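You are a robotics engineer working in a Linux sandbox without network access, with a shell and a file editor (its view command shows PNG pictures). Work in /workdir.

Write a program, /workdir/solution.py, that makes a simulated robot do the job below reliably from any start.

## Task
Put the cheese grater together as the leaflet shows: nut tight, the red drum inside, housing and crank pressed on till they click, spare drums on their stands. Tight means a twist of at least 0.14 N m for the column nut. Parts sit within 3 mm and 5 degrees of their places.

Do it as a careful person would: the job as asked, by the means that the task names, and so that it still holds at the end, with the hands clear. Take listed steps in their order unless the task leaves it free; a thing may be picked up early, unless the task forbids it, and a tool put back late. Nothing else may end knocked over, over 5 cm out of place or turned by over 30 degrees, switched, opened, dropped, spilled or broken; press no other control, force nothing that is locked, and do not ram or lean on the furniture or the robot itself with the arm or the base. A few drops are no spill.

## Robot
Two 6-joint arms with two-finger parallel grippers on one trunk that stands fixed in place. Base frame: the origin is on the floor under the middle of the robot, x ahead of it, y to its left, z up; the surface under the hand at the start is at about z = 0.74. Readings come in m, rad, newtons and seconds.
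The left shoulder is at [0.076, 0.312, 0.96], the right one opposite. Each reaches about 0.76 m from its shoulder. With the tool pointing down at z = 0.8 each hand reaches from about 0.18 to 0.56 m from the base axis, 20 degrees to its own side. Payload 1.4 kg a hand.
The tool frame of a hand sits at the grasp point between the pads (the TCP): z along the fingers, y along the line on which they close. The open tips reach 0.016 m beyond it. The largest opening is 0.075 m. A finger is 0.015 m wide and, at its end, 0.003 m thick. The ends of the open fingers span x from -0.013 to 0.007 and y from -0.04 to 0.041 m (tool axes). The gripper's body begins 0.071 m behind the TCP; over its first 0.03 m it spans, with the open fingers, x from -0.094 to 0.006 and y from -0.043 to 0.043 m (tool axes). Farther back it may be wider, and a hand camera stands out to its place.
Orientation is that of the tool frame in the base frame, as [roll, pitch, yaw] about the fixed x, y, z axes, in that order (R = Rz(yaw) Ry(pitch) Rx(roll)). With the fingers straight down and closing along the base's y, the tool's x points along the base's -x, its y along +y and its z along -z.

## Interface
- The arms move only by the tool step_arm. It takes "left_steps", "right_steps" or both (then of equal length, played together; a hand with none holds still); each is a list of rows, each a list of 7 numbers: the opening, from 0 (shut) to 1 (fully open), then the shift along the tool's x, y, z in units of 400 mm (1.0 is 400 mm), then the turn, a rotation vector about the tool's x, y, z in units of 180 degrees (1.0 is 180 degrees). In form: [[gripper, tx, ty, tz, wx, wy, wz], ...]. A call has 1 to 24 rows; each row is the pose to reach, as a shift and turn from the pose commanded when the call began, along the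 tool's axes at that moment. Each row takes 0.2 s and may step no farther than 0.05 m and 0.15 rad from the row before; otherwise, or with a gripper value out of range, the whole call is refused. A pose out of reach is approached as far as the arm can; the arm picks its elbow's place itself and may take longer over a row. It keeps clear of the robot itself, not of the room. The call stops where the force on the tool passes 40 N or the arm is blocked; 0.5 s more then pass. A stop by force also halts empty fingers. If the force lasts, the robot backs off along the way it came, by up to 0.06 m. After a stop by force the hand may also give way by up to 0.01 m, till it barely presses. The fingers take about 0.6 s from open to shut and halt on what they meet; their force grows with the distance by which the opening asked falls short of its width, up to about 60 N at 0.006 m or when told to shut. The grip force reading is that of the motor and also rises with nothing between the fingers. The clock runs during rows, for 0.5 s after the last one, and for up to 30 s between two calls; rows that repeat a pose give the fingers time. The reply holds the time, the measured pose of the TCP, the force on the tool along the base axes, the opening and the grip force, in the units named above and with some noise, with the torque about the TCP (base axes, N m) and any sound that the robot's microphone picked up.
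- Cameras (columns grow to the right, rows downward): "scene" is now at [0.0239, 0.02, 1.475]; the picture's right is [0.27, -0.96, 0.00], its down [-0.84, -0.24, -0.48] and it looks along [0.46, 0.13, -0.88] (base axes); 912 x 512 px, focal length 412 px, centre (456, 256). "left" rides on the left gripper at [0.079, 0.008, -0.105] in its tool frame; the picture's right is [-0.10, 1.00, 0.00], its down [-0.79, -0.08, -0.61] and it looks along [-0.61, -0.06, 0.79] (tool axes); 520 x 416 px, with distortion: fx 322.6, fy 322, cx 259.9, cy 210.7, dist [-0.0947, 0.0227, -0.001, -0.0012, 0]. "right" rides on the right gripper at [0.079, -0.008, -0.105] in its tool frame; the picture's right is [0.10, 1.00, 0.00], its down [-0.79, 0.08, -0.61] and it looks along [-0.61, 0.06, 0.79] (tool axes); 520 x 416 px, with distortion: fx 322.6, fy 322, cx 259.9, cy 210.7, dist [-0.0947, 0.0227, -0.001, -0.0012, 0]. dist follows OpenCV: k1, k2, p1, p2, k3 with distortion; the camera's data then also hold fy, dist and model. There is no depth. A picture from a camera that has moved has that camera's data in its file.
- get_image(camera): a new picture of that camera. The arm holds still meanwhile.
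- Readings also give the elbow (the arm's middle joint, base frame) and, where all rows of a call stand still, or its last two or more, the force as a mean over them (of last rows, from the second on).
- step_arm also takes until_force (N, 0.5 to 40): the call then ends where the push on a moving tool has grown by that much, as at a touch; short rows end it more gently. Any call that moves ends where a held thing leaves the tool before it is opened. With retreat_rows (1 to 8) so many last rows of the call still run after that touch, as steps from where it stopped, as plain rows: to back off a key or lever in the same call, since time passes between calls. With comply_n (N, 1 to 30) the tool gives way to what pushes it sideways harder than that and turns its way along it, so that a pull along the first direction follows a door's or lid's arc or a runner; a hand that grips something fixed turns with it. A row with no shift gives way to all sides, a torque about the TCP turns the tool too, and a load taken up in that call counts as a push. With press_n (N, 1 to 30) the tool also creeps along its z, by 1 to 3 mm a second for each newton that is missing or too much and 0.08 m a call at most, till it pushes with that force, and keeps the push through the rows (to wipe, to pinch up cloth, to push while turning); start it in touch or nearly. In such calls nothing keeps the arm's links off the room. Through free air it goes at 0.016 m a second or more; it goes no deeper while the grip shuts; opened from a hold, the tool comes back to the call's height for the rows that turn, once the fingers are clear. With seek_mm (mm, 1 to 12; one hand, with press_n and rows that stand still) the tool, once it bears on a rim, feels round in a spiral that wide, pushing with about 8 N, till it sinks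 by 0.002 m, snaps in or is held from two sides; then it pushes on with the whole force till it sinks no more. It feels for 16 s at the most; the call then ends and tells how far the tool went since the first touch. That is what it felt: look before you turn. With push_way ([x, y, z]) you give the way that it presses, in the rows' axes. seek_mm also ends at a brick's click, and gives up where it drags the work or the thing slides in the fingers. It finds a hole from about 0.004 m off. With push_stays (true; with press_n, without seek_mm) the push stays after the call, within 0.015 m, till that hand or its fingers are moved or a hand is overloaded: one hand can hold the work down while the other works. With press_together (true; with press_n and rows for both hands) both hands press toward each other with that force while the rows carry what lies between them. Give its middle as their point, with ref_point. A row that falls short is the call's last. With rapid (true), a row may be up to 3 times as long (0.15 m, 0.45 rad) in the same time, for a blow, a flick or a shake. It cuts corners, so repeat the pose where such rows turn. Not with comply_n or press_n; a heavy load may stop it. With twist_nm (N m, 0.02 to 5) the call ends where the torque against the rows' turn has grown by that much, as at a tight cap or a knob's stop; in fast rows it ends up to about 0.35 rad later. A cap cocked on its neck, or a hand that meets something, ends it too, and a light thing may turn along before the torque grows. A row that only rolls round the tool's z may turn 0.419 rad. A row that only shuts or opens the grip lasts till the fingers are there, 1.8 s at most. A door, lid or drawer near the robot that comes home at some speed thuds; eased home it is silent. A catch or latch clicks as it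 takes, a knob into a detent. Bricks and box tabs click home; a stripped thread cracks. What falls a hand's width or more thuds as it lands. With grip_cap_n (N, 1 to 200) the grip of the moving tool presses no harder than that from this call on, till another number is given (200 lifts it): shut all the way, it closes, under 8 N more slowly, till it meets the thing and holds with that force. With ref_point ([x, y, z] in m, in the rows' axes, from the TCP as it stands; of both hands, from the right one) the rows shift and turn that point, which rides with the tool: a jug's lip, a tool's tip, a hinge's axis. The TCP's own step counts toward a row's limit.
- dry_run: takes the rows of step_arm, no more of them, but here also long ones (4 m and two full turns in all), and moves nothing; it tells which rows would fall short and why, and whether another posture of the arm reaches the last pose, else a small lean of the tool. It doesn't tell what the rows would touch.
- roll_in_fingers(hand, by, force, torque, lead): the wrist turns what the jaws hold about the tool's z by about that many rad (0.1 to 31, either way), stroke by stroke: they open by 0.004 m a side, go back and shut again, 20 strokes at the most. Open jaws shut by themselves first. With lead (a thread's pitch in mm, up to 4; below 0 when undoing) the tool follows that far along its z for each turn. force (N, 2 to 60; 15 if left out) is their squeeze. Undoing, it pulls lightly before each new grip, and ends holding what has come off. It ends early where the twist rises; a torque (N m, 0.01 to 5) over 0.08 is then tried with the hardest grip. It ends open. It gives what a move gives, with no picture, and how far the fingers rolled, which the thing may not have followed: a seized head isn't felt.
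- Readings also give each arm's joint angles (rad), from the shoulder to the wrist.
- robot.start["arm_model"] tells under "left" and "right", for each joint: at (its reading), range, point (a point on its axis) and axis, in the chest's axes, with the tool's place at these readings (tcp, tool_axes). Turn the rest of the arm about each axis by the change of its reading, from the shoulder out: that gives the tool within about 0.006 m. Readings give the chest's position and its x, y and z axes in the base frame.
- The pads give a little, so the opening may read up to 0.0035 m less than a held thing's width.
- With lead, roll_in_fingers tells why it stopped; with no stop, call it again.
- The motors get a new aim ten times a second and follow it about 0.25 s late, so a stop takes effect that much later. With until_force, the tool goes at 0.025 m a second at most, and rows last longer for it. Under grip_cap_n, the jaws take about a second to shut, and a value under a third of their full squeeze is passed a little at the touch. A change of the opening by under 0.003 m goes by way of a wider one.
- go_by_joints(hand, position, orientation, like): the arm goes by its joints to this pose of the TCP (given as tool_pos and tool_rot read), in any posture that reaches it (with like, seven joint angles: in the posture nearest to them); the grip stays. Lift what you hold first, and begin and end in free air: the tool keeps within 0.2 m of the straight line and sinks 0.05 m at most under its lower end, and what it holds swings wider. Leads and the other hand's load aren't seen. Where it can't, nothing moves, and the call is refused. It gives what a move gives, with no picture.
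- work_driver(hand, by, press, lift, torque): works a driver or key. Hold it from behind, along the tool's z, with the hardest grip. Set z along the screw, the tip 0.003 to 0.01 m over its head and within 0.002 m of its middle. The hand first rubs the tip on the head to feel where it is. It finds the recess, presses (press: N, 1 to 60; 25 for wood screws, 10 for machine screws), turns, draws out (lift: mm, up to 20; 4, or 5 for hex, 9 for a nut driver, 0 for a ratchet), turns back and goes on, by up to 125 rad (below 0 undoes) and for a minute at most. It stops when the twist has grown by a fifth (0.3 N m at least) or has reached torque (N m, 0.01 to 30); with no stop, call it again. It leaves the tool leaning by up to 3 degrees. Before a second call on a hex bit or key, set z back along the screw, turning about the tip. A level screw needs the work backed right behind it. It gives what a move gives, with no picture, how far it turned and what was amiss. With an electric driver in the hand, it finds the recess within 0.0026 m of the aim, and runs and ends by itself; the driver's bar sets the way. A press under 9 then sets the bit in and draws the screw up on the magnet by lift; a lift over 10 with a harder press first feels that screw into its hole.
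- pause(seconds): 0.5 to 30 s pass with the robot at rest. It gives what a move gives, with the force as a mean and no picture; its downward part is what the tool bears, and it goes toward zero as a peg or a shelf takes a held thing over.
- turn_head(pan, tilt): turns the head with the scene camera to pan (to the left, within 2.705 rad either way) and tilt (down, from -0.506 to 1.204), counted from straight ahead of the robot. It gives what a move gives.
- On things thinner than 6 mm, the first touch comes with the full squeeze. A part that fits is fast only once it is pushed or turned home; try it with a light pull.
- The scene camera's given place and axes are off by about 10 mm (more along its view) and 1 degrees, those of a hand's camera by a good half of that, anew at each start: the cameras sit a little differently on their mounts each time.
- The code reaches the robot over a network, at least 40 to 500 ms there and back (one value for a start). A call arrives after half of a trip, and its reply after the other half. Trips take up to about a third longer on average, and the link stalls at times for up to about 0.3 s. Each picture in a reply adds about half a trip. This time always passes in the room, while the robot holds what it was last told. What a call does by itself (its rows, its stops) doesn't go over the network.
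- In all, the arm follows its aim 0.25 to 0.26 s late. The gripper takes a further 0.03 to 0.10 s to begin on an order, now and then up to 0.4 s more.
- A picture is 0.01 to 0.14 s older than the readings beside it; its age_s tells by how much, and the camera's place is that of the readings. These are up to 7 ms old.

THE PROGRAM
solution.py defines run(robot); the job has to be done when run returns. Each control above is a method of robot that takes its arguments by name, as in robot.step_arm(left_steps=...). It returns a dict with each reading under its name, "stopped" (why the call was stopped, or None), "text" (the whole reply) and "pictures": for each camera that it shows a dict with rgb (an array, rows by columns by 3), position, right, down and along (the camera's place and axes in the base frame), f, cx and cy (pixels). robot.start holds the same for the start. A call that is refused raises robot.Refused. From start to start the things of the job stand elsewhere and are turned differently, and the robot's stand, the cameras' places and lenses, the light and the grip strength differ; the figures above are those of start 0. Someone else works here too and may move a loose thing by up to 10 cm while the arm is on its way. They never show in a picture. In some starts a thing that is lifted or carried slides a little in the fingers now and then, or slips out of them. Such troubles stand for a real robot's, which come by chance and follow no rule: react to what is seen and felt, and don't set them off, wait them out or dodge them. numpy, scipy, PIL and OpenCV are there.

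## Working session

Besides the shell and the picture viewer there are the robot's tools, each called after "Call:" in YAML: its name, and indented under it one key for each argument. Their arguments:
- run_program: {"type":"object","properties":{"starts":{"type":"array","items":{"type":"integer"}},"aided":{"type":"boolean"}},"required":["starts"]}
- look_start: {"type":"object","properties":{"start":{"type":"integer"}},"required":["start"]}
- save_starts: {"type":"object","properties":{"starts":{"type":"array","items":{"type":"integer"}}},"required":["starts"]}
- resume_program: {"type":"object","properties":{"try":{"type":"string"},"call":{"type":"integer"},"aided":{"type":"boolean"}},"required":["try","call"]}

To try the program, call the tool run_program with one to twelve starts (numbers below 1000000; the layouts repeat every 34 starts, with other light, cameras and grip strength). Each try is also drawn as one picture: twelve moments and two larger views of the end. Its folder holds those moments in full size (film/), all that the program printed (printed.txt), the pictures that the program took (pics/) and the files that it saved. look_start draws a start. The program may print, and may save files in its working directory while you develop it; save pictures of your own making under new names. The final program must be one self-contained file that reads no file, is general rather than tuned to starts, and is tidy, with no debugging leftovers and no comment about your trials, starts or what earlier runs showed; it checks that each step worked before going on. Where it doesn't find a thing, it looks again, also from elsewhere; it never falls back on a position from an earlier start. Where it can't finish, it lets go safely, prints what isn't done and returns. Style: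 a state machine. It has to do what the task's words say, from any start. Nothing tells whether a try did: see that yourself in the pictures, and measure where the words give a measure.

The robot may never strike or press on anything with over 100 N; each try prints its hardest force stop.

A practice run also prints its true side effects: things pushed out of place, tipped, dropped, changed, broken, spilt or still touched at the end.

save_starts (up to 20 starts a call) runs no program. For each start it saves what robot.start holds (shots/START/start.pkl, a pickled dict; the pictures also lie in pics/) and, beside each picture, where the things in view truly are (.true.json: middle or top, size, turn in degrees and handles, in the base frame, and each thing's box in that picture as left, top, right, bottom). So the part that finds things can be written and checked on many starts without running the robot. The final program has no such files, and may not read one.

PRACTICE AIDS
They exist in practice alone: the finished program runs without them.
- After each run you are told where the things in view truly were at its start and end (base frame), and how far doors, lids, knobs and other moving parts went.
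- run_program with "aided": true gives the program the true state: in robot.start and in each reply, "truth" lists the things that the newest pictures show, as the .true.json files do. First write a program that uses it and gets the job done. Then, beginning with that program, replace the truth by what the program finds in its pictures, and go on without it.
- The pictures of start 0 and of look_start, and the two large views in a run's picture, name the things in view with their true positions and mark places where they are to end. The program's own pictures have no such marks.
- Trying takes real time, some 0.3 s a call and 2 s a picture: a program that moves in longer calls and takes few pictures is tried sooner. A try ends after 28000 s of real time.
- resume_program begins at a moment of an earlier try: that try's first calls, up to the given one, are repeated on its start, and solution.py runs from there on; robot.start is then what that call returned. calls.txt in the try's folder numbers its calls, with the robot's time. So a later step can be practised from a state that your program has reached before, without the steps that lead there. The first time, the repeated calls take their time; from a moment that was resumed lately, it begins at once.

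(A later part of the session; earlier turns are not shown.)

```bash
cd /workdir; cat src/f_track.py; cat src/d_kit.py; cat dev/ed.py dev/cut.sh dev/sum.py
```

```text
# ----------------------------------------------------------------------------
# Fitting a shape to the edges in a picture
# ----------------------------------------------------------------------------

class Contour:
    """The edge points that a shape shows when it stands at A in a camera's axes."""

    def __init__(self, view, kind, A, screens=(), most=320):
        mesh = kind.mesh
        self.view, self.pitch = view, 3.0
        per_pixel = max(norm(apply(A, mesh.middle)), 0.1) / view.focal[0]
        i, rim = mesh.outline(inv(A)[:3, 3], self.pitch * per_pixel)
        pts = apply(A, mesh.points[i])
        keep = view.shows(view.project(pts)) & (pts[:, 2] > 0.02)
        if keep.sum() > 2 * most:
            self.pitch = max(self.pitch, mesh.spacing / per_pixel) * keep.sum() / (2 * most)
            few = mesh.rank[i] < mesh.spacing / (self.pitch * per_pixel)
            i, rim, pts, keep = i[few], rim[few], pts[few], keep[few]
        bare = ~mesh.hides(A, pts)
        keep &= bare
        for screen, B in screens:
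            keep[keep] = ~screen.hides(B, pts[keep])
        self.points, self.tangents, self.rim = mesh.points[i[keep]], mesh.tangents[i[keep]], rim[keep]
        self.count, self.share = int(keep.sum()), keep.sum() / max(bare.sum(), 1)

    def pixels(self, A):
        """Where the points fall in the picture, and the directions across the contour there."""
        pts = apply(A, self.points)
        uv = self.view.project(pts)
        along = unit(self.view.project(pts + 1e-4 * self.tangents @ A[:3, :3].T) - uv)
        return uv, along[:, ::-1] * [1, -1]

    def slopes(self, A):
        """How each pixel moves with the shape's shift and turn and with the lens errors."""
        pts = apply(A, self.points)
        uv = self.view.project(pts)
        shift = np.moveaxis(self.view.project(pts + 1e-5 * np.eye(3)[:, None]) - uv, 0, 2) / 1e-5
        turn = np.cross((pts - A[:3, 3])[:, None], shift)
        zoom = ((uv - self.view.centre) / self.view.focal)[..., None]
        return np.concatenate([shift, turn, zoom, np.broadcast_to(np.eye(2), (len(uv), 2, 2))], 2)


def paint_pixels(view, kind, A, screens=()):
    """Pixels at which a shape that stands at A in the camera's axes shows its own colour."""
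    pts, normals = kind.paint
    pts = apply(A, pts[(normals * unit(inv(A)[:3, 3] - pts)).sum(1) > 0.25])
    pts = pts[view.shows(view.project(pts)) & (pts[:, 2] > 0.02)]
    for screen, B in [(kind.mesh, A), *screens]:
        pts = pts[~screen.hides(B, pts)]
    return view.project(pts)


class Fit:
    """The pose near a guess that best explains a picture's edges, and how well it does."""

    FEWEST = 14

    def __init__(self, view, kind, guess, doubt, screens=()):
        self.view, self.kind, self.guess, self.screens = view, kind, guess, screens
        self.doubt = doubt if len(doubt) == 9 else block_diag(doubt, np.zeros((3, 3)))
        self.step, self.quality = np.zeros(9), 0.0
        self.contour = Contour(view, kind, guess, screens)
        if not self.visible:
            return
        slopes = self.contour.slopes(guess)
        blur = np.sqrt(np.einsum("nai,ij,naj->", slopes, self.doubt, slopes) / (2 * len(slopes)))
        if blur > 2.5:
            self.search(slopes)
        for sigma in (3.5, 2.3, 1.5, 1.0) if blur > 2 else (2.3, 1.5, 1.0) if blur > 1 else (1.5, 1.0):
            if self.step.any():
                self.contour = Contour(view, kind, self.A, screens)
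            if self.visible:
                self.refine(sigma)

    @property
    def A(self):
        return nudged(self.guess, self.step[:6])

    @property
    def visible(self):
        return self.contour.count >= self.FEWEST

    def search(self, slopes):
        """Tries shifts in the picture, together with the most doubtful other motions."""
        mean = slopes.mean(0)
        cov = mean @ self.doubt @ mean.T + np.eye(2)
        follow = self.doubt @ mean.T @ np.linalg.inv(cov)
        sizes, ways = np.linalg.eigh(self.doubt - follow @ mean @ self.doubt)
        root = ways * np.sqrt(np.maximum(sizes, 0))
        _, sizes, ways = np.linalg.svd((slopes - mean).reshape(-1, 9) @ root / np.sqrt(len(slopes)), False)
        counts = np.minimum(np.round(sizes[:3] * 0.45), (4, 2, 1)).astype(int)
        trials = np.stack(np.meshgrid(*[np.arange(-n, n + 1) * 2.4 / (n + 0.7) for n in counts]), -1).reshape(-1, 3)
        reach = int(min(3.2 * np.sqrt(cov.diagonal().max()), 60))
        shifts = square(reach, 2 if reach < 30 else 3)
        far = (shifts @ np.linalg.inv(cov) * shifts).sum(1)
        shifts, far = shifts[far < 12], far[far < 12]
        best, stride = -np.inf, 1 + self.contour.count // 200
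        for trial in trials[(trials ** 2).sum(1) < 7]:
            step = root @ ways[:3].T @ trial
            uv, normal = self.contour.pixels(nudged(self.guess, step[:6]))
            score = self.view.match(uv[::stride], normal[::stride], shifts) - 0.004 * (far + trial @ trial)
            if score.max() > best:
                best, self.step = score.max(), step + follow @ shifts[score.argmax()]

    def refine(self, sigma):
        A, start = self.A, self.step
        uv, normal = self.contour.pixels(A)
        J = np.einsum("na,nai->ni", normal, self.contour.slopes(A))
        offsets, strengths = self.view.edges_across(uv, normal, int(2.5 * sigma + 2))
        beside = rivals(uv, normal, self.contour.pitch)
        drawn = np.r_[start[:6], 0, 0, 0]
        for _ in range(4):
            miss, trust = pull(offsets - (J @ (self.step - drawn))[:, None], strengths, beside, sigma)
            weighted = J.T * (trust / sigma ** 2)
            self.H, self.b = weighted @ J, weighted @ (1.3 * miss + J @ self.step)
            self.step = self.doubt @ np.linalg.solve(np.eye(9) + self.H @ self.doubt, self.b)
        offsets = offsets - (J @ (self.step - drawn))[:, None]
        self.quality = float((strengths * np.exp(-0.5 * offsets ** 2)).max(1).mean())

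    def evidence(self):
        """The normal equations of the fit, weakened by what the shape's model cannot be trusted for."""
        middle = apply(self.A, self.contour.points.mean(0))
        away = carry(self.A[:3, 3] - middle) @ both(frame_z(middle))
        floor = away @ spread(0.1 + norm(middle) * np.array([0.6, 0.6, 4.0]), np.array([0.35, 0.35, 0.15])) @ away.T
        soften = np.linalg.inv(np.eye(9) + self.H @ block_diag(self.kind.roughness ** 2 * floor, np.zeros((3, 3))))
        return soften @ self.H, soften @ self.b

    def surprise(self):
        """Squared number of deviations by which the fit disagrees with the guess."""
        H, b = self.evidence()
        step = np.linalg.lstsq(H[:6, :6], b[:6], rcond=1e-7)[0]
        return float(step @ np.linalg.solve(np.eye(9) + H @ self.doubt, b)[:6])


# ----------------------------------------------------------------------------
# The kit: shapes in mm, each in its own axes with z up from its underside
# ----------------------------------------------------------------------------

TABLE = 0.74
ALONG_X = rot(EY * np.pi / 2)
ON_X, ON_Y, ANY = (0, 180), (90, 270), range(0, 360, 15)


class Grip:
    """A place for the pads, the headings of the line on which they close, and the width there.

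    depth is how far from the fingertips the place lies; headings count about the z of `axes`.
    A grip that is not `firm` serves to move a part on the board, but not to fit it.
    """

    def __init__(self, at, headings, width, depth, cost=0.0, axes=None, firm=True):
        self.T, self.headings, self.firm = pose(np.array(at) * MM, axes), headings, firm
        self.width, self.depth, self.cost = width * MM, depth * MM, cost

    def hand(self, heading, lean, flip):
        R = rot(EZ * (heading - 90) * DEG) @ rot(EY * (180 - lean) * DEG) @ rot(EZ * np.pi * flip)
        return self.T @ pose(R=R) @ pose([0.2 * self.depth, 0, self.depth - 16 * MM])


class Kind:
    """A shape: its mesh, its solids, its symmetry about z and the ways it can lie.

    fold is 0 for a round shape. A rest is the direction, in the shape's axes, that points down.
    The wider the spacing of its edge points, the less exact a mesh is taken to be.
    """

    def __init__(self, surfaces, solids, fold=1, rests=(), grips=(), spacing=1.5, unpainted=(0, 0), lean_step=10):
        self.mesh, self.roughness = Mesh(surfaces, spacing * MM), max(1.0, spacing / 1.5)
        pts, normals = self.mesh.skin(700)
        painted = (pts[:, 2] <= unpainted[0] * MM) | (pts[:, 2] >= unpainted[1] * MM)
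        self.paint = pts[painted][:260], normals[painted][:260]
        self.solids, self.fold, self.grips, self.lean_step = solids, fold, grips, lean_step
        self.hull = np.vstack([solid.samples() for solid in solids])
        self.rests = [frame_z(-unit(down)).T for down in rests]

    def ways_to_lie(self, step=20):
        """Every rest, turned about the vertical in steps as far as that makes a difference."""
        for R in self.rests:
            sweep = {0: 1, 1: 360, 2: 180}[self.fold] if abs(R[2, 2]) > 0.99 else 360
            yield from (rot(EZ * yaw * DEG) @ R for yaw in range(0, sweep, step))

    def laid(self, R, xy, floor):
        """The pose, turned by R, that has its middle over xy and its lowest point on the floor."""
        return pose([*(xy[:2] - (R @ self.mesh.middle)[:2]), floor - (self.mesh.vertices @ R[2]).min()], R)


def stand_at(x):
    return lathe([(22.3, 14), (22, 14), (22, 20.4), (18.9, 23.5), (0, 23.5)], (x, 44.3, 0))


BOARD = Kind(
    [block(430, 165, 1, 0, 12), block(430, 5.8, 1, 12, 35.3, (0, 159, 0))],
    [Solid(430, 165, 0, 0, 12), Solid(430, 6, 0, 0, 38, (0, 159, 0))],
    rests=[-EZ], spacing=3.5)
BASE = Kind(
    [loft([(130, 80, 20, 2), (130, 80, 20, 12.2), (128.2, 78.2, 18.2, 14), (0, 0, 0, 14)]),
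     stand_at(-96), stand_at(-26),
     lathe([(25, 14), (29, 14), (29, 17.3), (27, 17.3), (25, 14)], (-24, -35, 0)),
     loft([(22.4, 61.4, 1, 14), (26, 65, 3, 14), (26, 65, 3, 18), (24, 63, 1, 18), (22.4, 61.4, 1, 14)], (55, 6, 0)),
     lathe([(2.9, 14), (2.9, 32), (0, 32)], (55, 47, 0), sides=12)],
    [Solid(130, 80, 20, 0, 14), rod(22, 0, 24, (-96, 44.3, 0)), rod(22, 0, 24, (-26, 44.3, 0)),
     rod(29, 0, 18, (-24, -35, 0)), Solid(26, 65, 3, 0, 18, (55, 6, 0)), rod(3, 0, 32, (55, 47, 0))],
    rests=[-EZ])
COLUMN = Kind(
    [block(22, 61.1, 0.3, 0, 5.6), lathe([(3.7, 5.6), (3.4, 5.6), (3.4, 0)], (0, 41, 0), sides=16),
     loft([(17.3, 15.3, 4, 5.6), (17, 15, 4, 5.6), (17, 15, 4, 65.3), (12.5, 10.5, 2, 65.3), (12.5, 10.5, 2, 83.2),
           (10.5, 8.5, 1, 85.2), (0, 0, 0, 85.2)], (0, -41.3, 0))],
    [Solid(22, 61, 0, 0, 6), Solid(17, 15, 4, 0, 66, (0, -41, 0)), Solid(12.5, 10.5, 2, 0, 86, (0, -41, 0))],
    rests=[-EZ, (1, 0, 0.083), (-1, 0, 0.083), (0, -1, 0.083), (0, 0.652, 0.758)],
    grips=[Grip((0, -41, 52), ON_X, 34, 14), Grip((0, -41, 52), ON_Y, 30, 14)])
NUT = Kind(
    [lathe([(0, 13), (3.2, 13), (3.2, 0), (13.75, 0), (13.75, 17.55), (0, 17.55)])],
    [rod(14, 0, 18)],
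    fold=0, rests=[-EZ, EX], grips=[Grip((0, 0, 11), range(0, 360, 5), 28, 6)], lean_step=5)
DRUM = Kind(
    [lathe([(0, 70.5), (23, 70.5), (23, 0), (29.1, 0), (29.1, 8.7), (26, 8.7), (26, 21.5), (26, 60), (26, 70.5),
            (23.5, 74.6), (0, 74.6)]),
     lathe([(8.2, 74.6), (7.9, 74.6), (7.9, 82.9), (5.4, 82.9), (5.4, 97.6), (0, 97.6)], sides=16)],
    [rod(29, 0, 9), rod(26, 0, 75), rod(8, 0, 99)],
    fold=0, rests=[-EZ, (1, 0, 0.05)], unpainted=(20, 62),
    grips=[Grip((0, 0, 56), ANY, 52, 12), Grip((0, 0, 4), ANY, 58, 6, 0.5)])
SHAFT = Kind(
    [lathe([(5.77, 83.5), (5.77, 97.6), (0, 97.6)], R=rot(EZ * np.pi / 6), sides=6)], [rod(6, 83, 99)], spacing=0.5)
HOUSING = Kind(
    [lathe([(28.2, -36.9), (30.5, -36.9), (30.5, 36.9), (8, 36.9), (8, 34), (28.2, 34), (28.2, -36.9)],
           (0, 0, 50.7), ALONG_X),
     loft([(25.1, 22.2, 4.5, 71), (25.1, 22.2, 4.5, 96), (21.8, 18.9, 2, 96), (21.8, 18.9, 2, 73)], (-2.6, 0, 0)),
     loft([(14, 12.5, 2, 20), (14, 12.5, 2, 0), (17, 15.4, 3, 0), (17, 15.4, 3, 24.7)], (-2.6, 0, 0))],
    [rod(30.5, -37, 37, (0, 0, 51), ALONG_X), Solid(25, 22, 4, 51, 98, (-2.5, 0, 0)),
     Solid(17, 15, 3, 0, 51, (-2.5, 0, 0))],
    rests=[-EZ, EZ, EX, -EX, (0, 0.956, -0.292), (0, -0.956, -0.292), (0, 0.983, 0.182), (0, -0.983, 0.182)],
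    grips=[Grip((-2.5, 0, 87), ON_Y, 44, 11), Grip((-2.5, 0, 94), ON_X, 50, 7, 0.3),
           Grip((-2.5, 0, 51), ON_Y, 61, 12, 0.4), Grip((-27, 0, 51), ANY, 61, 8, 0.6, ALONG_X.T, firm=False)])
CRANK = Kind(
    [lathe([(0, 0), (11, 0), (11, 21), (0, 21)], sides=24), block(27.5, 6.5, 1, 15.5, 21, (27.5, 0, 0)),
     lathe([(0, 14.5), (11, 14.5), (11, 52.6), (7.5, 56), (0, 56)], (55, 0, 0), sides=24)],
    [rod(11, 0, 21), Solid(27.5, 6.5, 0, 15, 21, (27.5, 0, 0)), rod(11, 14.5, 56, (55, 0, 0))],
    rests=[-EY, EY],
    grips=[Grip((25, 0, 18.2), ON_X, 5.5, 5, axes=ALONG_X), Grip((55, 0, 38), ANY, 22, 7, firm=False)])
CHUTE = Kind(
    [loft([(25.4, 22.3, 4, 0), (28.7, 25.9, 7.8, 0), (28.7, 25.9, 7.8, 10)]),
     loft([(28.7, 25.9, 7.8, 10), (25.2, 22.2, 4.5, 54.1), (21.7, 18.7, 1.3, 54.1), (21.7, 18.7, 1.3, 11),
           (25.4, 22.3, 4, 11), (25.4, 22.3, 4, 0), (26, 23, 4, 0)])],
    [Solid(29, 26, 7, 0, 14), Solid(27, 24, 5, 0, 55)],
    fold=2, rests=[-EZ, EZ, (1, 0, 0.075), (0, 1, 0.075)],
    grips=[Grip((0, 0, 38), ON_X, 55, 12), Grip((0, 0, 38), ON_Y, 49, 12)])
PUSHER = Kind(
    [loft([(0, 0, 0, 0), (20, 17.9, 1.5, 0), (20, 17.9, 1.5, 60.3)]), block(25, 22.4, 3.5, 60.3, 63.1),
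     lathe([(11.4, 63.1), (11.1, 63.1), (11.1, 80.1), (8.9, 82.3), (0, 82.3)], sides=24)],
    [Solid(20, 18, 1, 0, 61), Solid(25.5, 22.5, 3, 60, 64), rod(11, 0, 83)],
    fold=2, rests=[-EZ, (1, 0, -0.083), (0, 1, -0.075)],
    grips=[Grip((0, 0, 76), ANY, 22, 7), Grip((0, 0, 40), ON_X, 40, 10, 0.3), Grip((0, 0, 40), ON_Y, 36, 10, 0.3)])
CUP = Kind(
    [lathe([(0, 0), (23.9, 0), (28.5, 51.3), (24.8, 51.3), (20.2, 4.7), (0, 4.7)])],
    [rod(25.5, 0, 52), rod(27, 17, 52), rod(28.5, 35, 52)],
    fold=0, rests=[-EZ, EZ, (1, 0, -0.088)], grips=[Grip((0, 0, 45), ANY, 57, 11)])
LEAN = rot(-EX * 30 * DEG)
LEAFLET = Kind([block(210, 1, 0.5, 0, 305, R=LEAN)], [Solid(220, 50, 0, 0, 315, (0, 45, -26), LEAN)],
               rests=[-EZ], spacing=6)

# A colour is log(red / green) and log(green / blue) beside the board's, and their deviations.
PALE, CLEAR, DARK, GREY = "pale", "clear", "dark", (-0.21, -0.39, 0.09, 0.13)
PURPLE, GREEN, BLUE = (0.17, -0.78, 0.18, 0.35), (-0.62, 0.3, 0.25, 0.35), (-0.58, -0.85, 0.3, 0.4)
RED, ORANGE, YELLOW = (0.98, 0.1, 0.35, 0.28), (0.5, 0.65, 0.15, 0.35), (0.12, 1.3, 0.12, 0.55)


class Step:
    """One step of the leaflet. Places are in mm in the base's axes: x to the right, y away, z up.

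    The part goes on its support along `way` and may touch it over the last `stroke` of that way.
    It is brought to `hover` before that, and the hand lets go of it `short` of its seat.
    A part that clicks has to be pressed over the last `catch`; over the last `slide` its own weight
    takes it home; into a shallow seat it is worked in circles of radius `rub`. Only some `hands` can fit it.
    """

    def __init__(self, kind, colour, support, seat, stroke, way=-EZ, turn=None, hover=12, short=0, catch=0, slide=0,
                 rub=0, hands=HANDS):
        self.kind, self.colour, self.support, self.hands = kind, colour, support, hands
        self.seat, self.way = pose(np.array(seat) * MM, turn), way
        self.stroke, self.hover, self.short = stroke * MM, hover * MM, short * MM
        self.catch, self.slide, self.rub = catch * MM, slide * MM, rub * MM


KIT = {
    "column": Step(COLUMN, PALE, "base", (55, 6, 14), 18),
    "nut": Step(NUT, PURPLE, "base", (55, 47, 20.3), 12, short=6.3),
    "green drum": Step(DRUM, GREEN, "base", (-96, 44.5, 15.3), 10),
    "blue drum": Step(DRUM, BLUE, "base", (-26, 44.5, 15.3), 10),
    "housing": Step(HOUSING, PALE, "column", (57.6, -35.2, 80.6), 20, catch=5),
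    "red drum": Step(DRUM, RED, "housing", (11.6, -35.2, 131.3), 66, EX, ALONG_X, hover=34, short=7, hands=["left"]),
    "crank": Step(CRANK, DARK, "housing", (95.8, -35.2, 131.3), 15, -EX, ALONG_X, catch=4, hands=["right"]),
    "chute": Step(CHUTE, CLEAR, "housing", (55, -35.2, 166.8), 10),
    "pusher": Step(PUSHER, ORANGE, "housing", (55, -35.2, 162), 60, slide=20),
    "cup": Step(CUP, YELLOW, "base", (-24, -35, 14.8), 4, slide=4, rub=2),
}
def sub(f,*pairs):
    f=f if '/' in f else __import__('glob').glob(f'/workdir/src/{f}_*.py')[0]
    s=open(f).read()
    for a,b in zip(pairs[::2],pairs[1::2]):
        if isinstance(a,tuple):
            i=s.index(a[0]); j=s.index(a[1],i+1) if a[1] else len(s); s=s[:i]+b+s[j:]
        else:
            assert a in s,(f,a)
            s=s.replace(a,b)
    open(f,'w').write(s)
# cut.sh run from to
awk -v a=$2 -v b=$3 '{ if (match($0,/#[0-9]+/)) n=substr($0,RSTART+1,RLENGTH-1)+0; if (n>=a && n<=b) print }' /workdir/runs/$1*/o.txt | grep -v 'truth base' | sed 's/ real=[0-9]* cpu=[0-9]*//; s/  */ /g' | cut -c1-${4:-125}
"""sum.py [n runs | prefix]: one line per part"""
import sys,glob,re,os
a=sys.argv[1] if len(sys.argv)>1 else sorted(os.listdir('/workdir/runs'))[-1][:3]
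os.system('date')
for r in sorted(glob.glob(f'/workdir/runs/{a}*')):
    print('####',os.path.basename(r)); o=''; dabs=0; part='-'
    if not os.path.exists(r+'/o.txt'): print(open(r+'/printed.txt').read()[-600:]); continue
    for l in open(r+'/o.txt'):
        m=re.match(r'== #(\d+) t=(\d+).*cpu=\d+ (\w+) ?(.*)',l)
        if m:
            n,t,s,p=m.groups()
            if s=='choose': o+=(' d%d'%dabs if dabs else '')+' |'; dabs=0
            elif p!=part: part=p; o+=' %s#%s'%(p[:3].upper(),n)
            if s=='search': o+=' search'
        elif 'plan ' in l: w=l.split(); o+=' %s%s%s'%(w[1][0],w[3],'' if 'seat True' in l else '*')
        elif '> to' in l: dabs+=1
        elif 'misfit' in l: w=l.split(); o+=' (%s,%s)'%(w[1],w[3])
        elif 'PRINT' in l: o+=' [#%s %s]'%(n,l[6:].replace('Trouble: ','').replace('; the commanded pose is now the measured one','').strip()[:90])
        elif 'heard' in l: o+=' <%s>'%re.search(r"heard: ([^']*)",l).group(1)
        elif 'NOTE stopped' in l: o+=' <stop%s>'%l.split()[0]
        elif 'Error' in l: o+=' !!'+l.strip()
    print(o,'t=',t)
```

```bash
cd /workdir; df -h . | tail -1; python3 dev/sum.py 033; bash dev/cut.sh 033_start50 0 110 | head -120; cat dev/six.py
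```

```text
/dev/vda        252G  8.6G   73G  11% /
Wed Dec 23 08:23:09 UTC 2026
#### 033_start129
 #0 | COL#25 r30 (0.0,0.0) d2 | NUT#44 r39 (0.0,0.0) d7 | GRE#320 l30 (0.0,0.0) d1 | BLU#340 l30 (0.0,0.0) d1 | HOU#360 r0* r41 <snap> (0.0,0.0) d2 | RED#400 l20 (0.0,0.0) d6 | CRA#431 r1 <snap> (0.0,0.0) d1 | CHU#464 r39 (0.0,0.0) d4 | PUS#486 l69 (0.0,0.0) d15 | CUP#528 l47 (0.0,0.0) d1 | #548 [#551 The grater is assembled.] t= 1128
#### 033_start42
 #0 | COL#24 r20 (0.0,0.0) d2 | NUT#44 r2 (0.0,0.0) d1 | GRE#128 l10 (0.0,0.0) d1 | BLU#146 l20 (0.0,0.0) d1 | HOU#165 r10 <snap> (0.0,0.0) d2 | RED#189 l30 (0.0,0.0) d6 | CRA#221 r1* r2 <snap> (0.0,0.0) d1 | CHU#271 r18 (0.0,0.0) d1 | PUS#289 r30 (0.0,0.0) d6 | CUP#316 l40 (0.0,0.0) d1 | #334 [#337 The grater is assembled.] t= 728
#### 033_start50
 #0 | COL#25 r1 (0.0,0.0) d2 | NUT#43 l42* [#46 the nut is not where it was.] search [#53 no hand can take the nut to its place.] search l37* [#58 the nut is not where it was.] search [#65 no hand can take the nut to its place.] t= 215
#### 033_start54
 #0 | COL#24 r1 (0.0,0.0) d2 | NUT#46 r0 (0.0,0.0) d1 | GRE#131 l10 (0.0,0.0) d1 | BLU#151 l19 (0.0,0.0) d1 | HOU#168 r10 <snap> (0.0,0.0) d1 | RED#190 l33 (0.0,0.0) d6 | CRA#218 r1 <snap> (0.0,0.0) d1 | CHU#251 r20 (0.0,0.0) d1 | PUS#269 l49 (0.0,0.0) d6 | CUP#292 l40 (0.0,0.0) d2 | #315 [#318 The grater is assembled.] t= 694
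#### 033_start56
 #0 | COL#24 r1 (0.0,0.0) d2 | NUT#44 r3 (0.0,0.0) d1 | GRE#147 l0 (0.0,0.0) d1 | BLU#167 l20 (0.0,0.0) d1 | HOU#184 r20 <snap> (0.0,0.0) d2 | RED#206 l33 (0.0,0.0) d5 | CRA#233 r1 <snap> (0.0,0.0) d1 | CHU#264 r32 (0.0,0.0) d1 | PUS#285 l49 (0.0,0.0) d7 | CUP#309 r27 (0.0,0.0) d1 | #331 [#335 The grater is assembled.] t= 884
#### 033_start71
 #0 | COL#24 r1 (0.0,0.0) d2 | NUT#44 r2 (0.0,0.0) d4 | GRE#140 l1 (0.0,0.0) d1 | BLU#161 l20 (0.0,0.0) d1 | HOU#178 r20 <snap> (0.0,0.0) d2 | RED#203 l29 (0.0,0.0) d5 | CRA#231 r1 <snap> (0.0,0.0) d1 | CHU#264 r21 (0.0,0.0) d1 | PUS#284 r31 (0.0,0.0) d7 | CUP#311 l39 (0.0,0.0) d1 | #330 [#333 The grater is assembled.] t= 818
#### 033_start78
 #0 | COL#25 r0 (0.0,0.0) d4 | NUT#53 r2 (0.0,0.0) d1 | GRE#142 l1 (0.0,0.0) d1 | BLU#161 l20 (0.0,0.0) d1 | HOU#179 r0* r20 <snap> (0.0,0.0) d1 | RED#217 l30 (0.0,0.0) d5 | CRA#244 r2 <snap> (0.0,0.0) d1 | CHU#276 r41 (0.0,0.0) d1 | PUS#295 l41 (0.0,0.0) d5 | CUP#318 l40 [#325 the cup is not seen in the hand.] [#329 the cup is not seen in the hand.] [#332 the cup is not seen in the hand.] [#335 the cup is not seen in the hand.] t= 717
#### 033_start79
 #0 | COL#23 r20 (0.0,0.0) d2 | NUT#42 r29 (0.0,0.0) d1 | GRE#167 search l30 (0.0,0.0) d2 | BLU#190 l50 (0.0,0.0) d2 | HOU#208 r41 <snap> (0.0,0.0) d2 | RED#233 l1* l28 (0.0,0.0) d6 | CRA#278 r2 <snap> (0.0,0.0) d1 | CHU#311 r31 (0.0,0.0) d1 | PUS#330 r70 (0.0,0.0) d6 | CUP#357 l40 (0.0,0.0) d1 | #376 [#379 The grater is assembled.] t= 853
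#### 033_start89
 #0 | COL#24 r0 (0.0,0.0) d2 | NUT#43 r11 (0.0,0.0) d1 | GRE#128 l20 (0.0,0.0) d1 | BLU#147 search r30 (0.0,0.0) d1 | HOU#169 r11 <snap> (0.0,0.0) d1 | RED#193 l30 (0.0,0.0) d6 | CRA#223 r1 <snap> (0.0,0.0) d1 | CHU#258 r27 (0.0,0.0) d1 | PUS#278 r30 [#297 the pusher is not seen at its place.] (12.1,0.5) search [#306 the pusher is not where it was.] search [#311 the pusher is not where it was.] search [#316 the pusher is not where it was.] t= 712
#### 033_start99
 #0 | COL#24 r10 (0.0,0.0) d2 | NUT#42 r14 (0.0,0.0) d2 | GRE#134 l0 (0.0,0.0) d1 | BLU#153 l4* l42 (0.0,0.0) d1 | HOU#187 r22 <snap> (0.0,0.0) d2 | RED#211 l33 (0.0,0.0) d6 | CRA#239 r1 <snap> (0.0,0.0) d1 | CHU#271 r31 (0.0,0.0) d1 | PUS#291 l36* l19 (0.0,0.0) d6 | CUP#328 l40 (0.0,0.0) d1 | #345 [#348 The grater is assembled.] t= 777
== #0 t=0 real=0 mem=96,cpu=3 survey 
 #5 pic scene
 find base True 1.26 
 find leaflet True 1.37 
 find red drum True 1.12 err [-14.6 -0.9 -5.2] tilt 91.1/90
 find green drum True 1.01 err [-17.4 -6. -3.1] tilt 3.7/0
 find blue drum True 1.08 err [-16.1 -4.1 1.4] tilt 0.7/0
 find pusher True 1.18 err [-14.8 -0.6 -0.5] tilt 1.0/0
 find cup True 1.28 err [ -9.3 1.7 -12. ] tilt 178.0/0
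 find nut True 0.75 err [ 335.3 1013.1 -6.8] tilt 89.2/0
 find crank True 1.37 err [-18.3 -6.9 0.3] tilt 90.4/90
 find housing True 1.34 err [-15.8 -6.5 -1.3] tilt 1.8/0
 find column True 1.24 err [-15.9 -7.4 -1.1] tilt 0.8/0
 find chute True 1.34 err [-18.4 -6.6 5.8] tilt 3.8/0
== #5 t=7 real=134 mem=177,cpu=31 calibrate 
 #8 pic left
 #10 pic left
 #12 pic left
 #14 pic left
 #18 pic right
 #20 pic right
 #22 pic right
 #24 pic right
== #24 t=79 real=183 mem=179,cpu=38 choose 
 #25 pic scene
== #25 t=79 real=185 mem=180,cpu=38 inspect column
 #27 pic right
 column True q0.74 n452 s0 d[ 0. -0.1 0. -0. -0. -0. ] err [-3.3 -4.2 0.5] tilt 0.6/0
 find column True 1.18 err [-3.3 -4.2 0.5] tilt 0.6/0
== #27 t=83 real=191 mem=180,cpu=39 plan column
 plan right tilt 1 at [ 0. -43.8 54. ] w 0.034 seat True cost 0.0
== #27 t=83 real=192 mem=180,cpu=39 pick column
 #29 pic right
 column True q0.84 n425 s1 d[ 1.2 -0.3 0.9 0.7 0.5 -0.1] err [-2.4 -4. 0.3] tilt 0.3/0
== #31 t=93 real=198 mem=180,cpu=40 carry column
 #33 pic right
 column True q0.84 n334 s1 d[ 0.7 0.9 -0.2 0. 0.2 0.2] err [-3. -4.3 1. ] tilt 0.5/0
 #35 pic right
 column True q0.86 n335 s0 d[0.1 0. 0.1 0. 0.1 0. ] err [-1.6 -4.3 -0.5] tilt 0.3/0
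== #35 t=97 real=206 mem=180,cpu=41 fit column
 #37 pic right
 column True q0.86 n335 s0 d[ 0. 0.1 -0.2 -0. 0. 0. ] err [-1.3 -3.6 -0.1] tilt 0.2/0
 > to 6 #38 h 5.6 [-0.2 0.7 5.6] [0.2 0. 0.1] F [0.1, -0.4, 0.0] w 0.0334
 > to -4 #39 h 1.8 [-0. 0.7 1.8] [0.1 0.1 0.1] F [2.9, 0.5, 4.0] w 0.0334
== #41 t=106 real=216 mem=180,cpu=41 verify column
 #42 pic right
 column True q0.86 n431 s1 d[-0.7 -0.9 1.4 0.4 -0.1 -0.1] err [-1.7 -3.5 -0. ] tilt 0.4/0
 misfit 0.0 mm 0.0 deg in base [55. 6. 14.]
 truth column [0.408, 0.007, 0.809] -90.0 0
== #42 t=106 real=218 mem=180,cpu=42 choose column
 #43 pic scene
 nut True q0.69 n17 s1 d[-0.6 -0. -0.1 0. -0.6 -1.2] err [ 352.6 1015.5 -3.1] tilt 89.5/0
== #43 t=106 real=219 mem=183,cpu=43 inspect nut
 #46 pic left
 find nut False 0.62 
 nut True q0.56 n75 s4 d[ 0.3 -0.3 -1.8 -0.5 -0.4 -0.6] err [378.3 915.7 -3.6] tilt 93.4/0
 find nut True 0.77 err [378.3 915.7 -3.6] tilt 93.4/0
== #46 t=116 real=227 mem=183,cpu=44 plan nut
 plan left tilt 42 at [-6.2 0. 3.1] w 0.028 seat False cost 7.1
== #46 t=116 real=256 mem=183,cpu=62 pick nut
 #48 pic left
 nut False q0.40 n100 s12 d[ 6.2 1.7 -1.1 -0.9 -1.4 0.6] err [378.3 915.7 -3.6] tilt 93.4/0
PRINT Trouble: the nut is not where it was.
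== #48 t=139 real=288 mem=183,cpu=62 recover nut
== #48 t=139 real=288 mem=183,cpu=62 search nut
 #51 pic scene
 nut False q0.46 n18 s7 d[ 0.9 -5.5 0.3 0.4 0. 0.1] err [378. 915.2 -3.6] tilt 93.4/0
 nut True q0.69 n18 s3 d[-1.7 -1. -0. 0.8 0. -2. ] err [348.2 925.2 -6.6] tilt 91.7/0
 find nut True 0.86 err [348.2 925.2 -6.6] tilt 91.7/0
== #51 t=145 real=293 mem=185,cpu=64 inspect nut
 #53 pic left
 nut True q0.54 n82 s7 d[ 0.9 -1. -0.9 5.5 2.8 -0.4] err [347.6 907.8 -8.6] tilt 81.8/0
 find nut True 0.66 err [347.6 907.8 -8.6] tilt 81.8/0
== #53 t=151 real=296 mem=185,cpu=64 plan nut
PRINT Trouble: no hand can take the nut to its place.
== #53 t=151 real=315 mem=185,cpu=83 recover nut
== #53 t=151 real=315 mem=185,cpu=83 search nut
 #56 pic scene
 nut False q0.42 n17 s6 d[ 2.4 4.3 3.4 -0.4 0.3 -0.1] err [347.3 907.7 -8.6] tilt 81.8/0
 nut True q0.64 n18 s3 d[-1.7 -1.9 0.4 -0.4 0.3 1.7] err [345.5 928.1 -6.6] tilt 90.8/0
 find nut True 0.85 err [345.5 928.1 -6.6] tilt 90.8/0
== #56 t=176 real=326 mem=185,cpu=84 inspect nut
 #58 pic left
 find nut False 0.62 
 nut True q0.54 n98 s16 d[ 2.5 -0.6 -7.7 -3.5 -6. 4.2] err [368.1 896.3 -2.1] tilt 93.1/0
 find nut True 0.74 err [368.1 896.3 -2.1] tilt 93.1/0
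== #58 t=182 real=331 mem=185,cpu=85 plan nut
 plan left tilt 37 at [-6.9 0.6 3.7] w 0.028 seat False cost 6.6
== #58 t=182 real=349 mem=185,cpu=102 pick nut
 #60 pic left
 nut False q0.47 n103 s21 d[ 0.7 6.1 -1.7 -0.9 2.2 0.6] err [368.1 896.3 -2.1] tilt 93.1/0
PRINT Trouble: the nut is not where it was.
== #60 t=204 real=378 mem=185,cpu=103 recover nut
== #60 t=204 real=378 mem=185,cpu=103 search nut
 #63 pic scene
 nut False q0.57 n19 s2 d[-2. -2. -2.8 0.1 -0.4 0.1] err [367.9 896.3 -2.1] tilt 93.1/0
 nut True q0.77 n18 s5 d[-0.2 0.2 0.2 -0.2 0.7 0.5] err [298.8 897.7 -13.1] tilt 1.0/0
 find nut True 0.90 err [298.8 897.7 -13.1] tilt 1.0/0
== #63 t=210 real=383 mem=187,cpu=104 inspect nut
 #65 pic left
 find nut False 0.62 
 nut True q0.59 n58 s3 d[-0.4 0.1 0.2 1. -1.5 -2.2] err [388.7 884.3 -11.6] tilt 7.0/0
 find nut True 0.73 err [388.7 884.3 -11.6] tilt 7.0/0
== #65 t=215 real=388 mem=187,cpu=105 plan nut
PRINT Trouble: no hand can take the nut to its place.
== #65 t=215 real=405 mem=187,cpu=122 recover nut
import sys; A=sys.argv[1:]; sys.argv=['x']
exec(open('/workdir/dev/show.py').read())
ims=[]
for a in A:
    if '_' in a: r=a; continue
    W,v,tr=at(r,int(a.rstrip('b')),not a.endswith('b'))
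    im=draw(W,v,1.25)
    if v.camera.name=='scene': im=cv2.resize(im[60:600,140:976],(650,420),interpolation=cv2.INTER_AREA)
    ims.append(im)
grid(ims,3)
```

```bash
cd /workdir; cat dev/show.py | head -60; ls runs/033_start50/pics | head; python3 - <<'E'
import cv2,glob
f=sorted(glob.glob('/workdir/runs/033_start50/pics/*scene.png'))
print(f)
im=cv2.imread(f[1]); cv2.imwrite('/workdir/v/a.png',cv2.resize(im,None,fx=1.4,fy=1.4,interpolation=cv2.INTER_CUBIC))
E
```

```text
"""show.py run n n n : pictures with the belief (as of the next saved state) drawn in"""
exec(open('/workdir/dev/lib.py').read()); VERBOSE=0; exec(open('/workdir/dev/tail.py').read())
def calls(run):
    f=open(f'/workdir/runs/{run}/log.pkl','rb'); out={}
    while True:
        try: e=pickle.load(f)
        except Exception: return out
        out[e[1]]=e
def rundir(r): return os.path.basename(sorted(glob.glob(f'/workdir/runs/{r}*'))[0])
def world_at(run,n,after=False):
    if not after: return load(f'/workdir/runs/{run}/w{n:03d}.pkl')
    fs=sorted((int(os.path.basename(f)[1:-4])+(.5 if '/s' in f[-10:] else 0),f) for f in glob.glob(f'/workdir/runs/{run}/[sw][0-9]*.pkl'))
    f=([f for k,f in fs if k>n] or [fs[-1][1]])[0]; o=load(f); return o if isinstance(o,World) else o[0].world
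if __name__=='__main__' and len(sys.argv)>2 and sys.argv[0].endswith('show.py'):
    run=rundir(sys.argv[1]); L=calls(run); ims=[]
    for a in sys.argv[2:]:
        raw=a.endswith('r'); n=int(a.rstrip('r')); c=L[n][2]['camera']; p=L[n][3]['pictures'][c]
        f=f'/workdir/runs/{run}/a{n:03d}.pkl'; W=load(f) if os.path.exists(f) else world_at(run,n)
        cam={x.name:x for x in [W.head]+[a.camera for a in W.arms]}[c]; v=W.view(cam,p)
        im=draw(W,v,1.7 if len(sys.argv)>3 else 2.4,things=[W.leaflet] if raw else None)
        if c=='scene' and len(sys.argv)>3: im=im[150:721,333:1217]
        ims.append(im)
    grid(ims,min(2,len(ims)))
def at(run,n,after=False):
    run=rundir(run); L=_LC.setdefault(run,None) or _LC.__setitem__(run,calls(run)) or _LC[run]
    W=load(f'/workdir/runs/{run}/{"a" if after else "w"}{n:03d}.pkl'); c=L[n][2]['camera']; cam={x.name:x for x in [W.head]+[a.camera for a in W.arms]}[c]
    tr=L[n][3].get('truth') or []; tr=tr['things'] if isinstance(tr,dict) else tr
    return W,W.view(cam,L[n][3]['pictures'][c]),{t['name']:t for t in tr}
_LC={}
def zoom(W,v,p,r=60,sc=6,things=None,gamma=.6):
    im=draw(W,v,sc,things,gamma); im=cv2.copyMakeBorder(im,r*sc,r*sc,r*sc,r*sc,0); u=np.clip(v.pixel(p),0,v.size-1).astype(int)*sc
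    return im[u[1]:u[1]+2*r*sc,u[0]:u[0]+2*r*sc]
def offset(run,n,W):
    L=_LC[rundir(run)]
    for k in sorted(L,key=lambda k:abs(k-n)):
        tr=L[k][3].get('truth') or []; tr=tr['things'] if isinstance(tr,dict) else tr
        for t in tr:
            if t['name']=='grater base' and L[k][0]=='get_image': return apply(W.base.T,[0,0,.016])-t['centre']
000_left.json
000_left.png
000_right.json
000_right.png
000_scene.json
000_scene.png
006_scene.json
006_scene.png
010_left.json
010_left.png
['/workdir/runs/033_start50/pics/000_scene.png', '/workdir/runs/033_start50/pics/006_scene.png', '/workdir/runs/033_start50/pics/031_scene.png', '/workdir/runs/033_start50/pics/052_scene.png', '/workdir/runs/033_start50/pics/062_scene.png', '/workdir/runs/033_start50/pics/068_scene.png', '/workdir/runs/033_start50/pics/076_scene.png']
```

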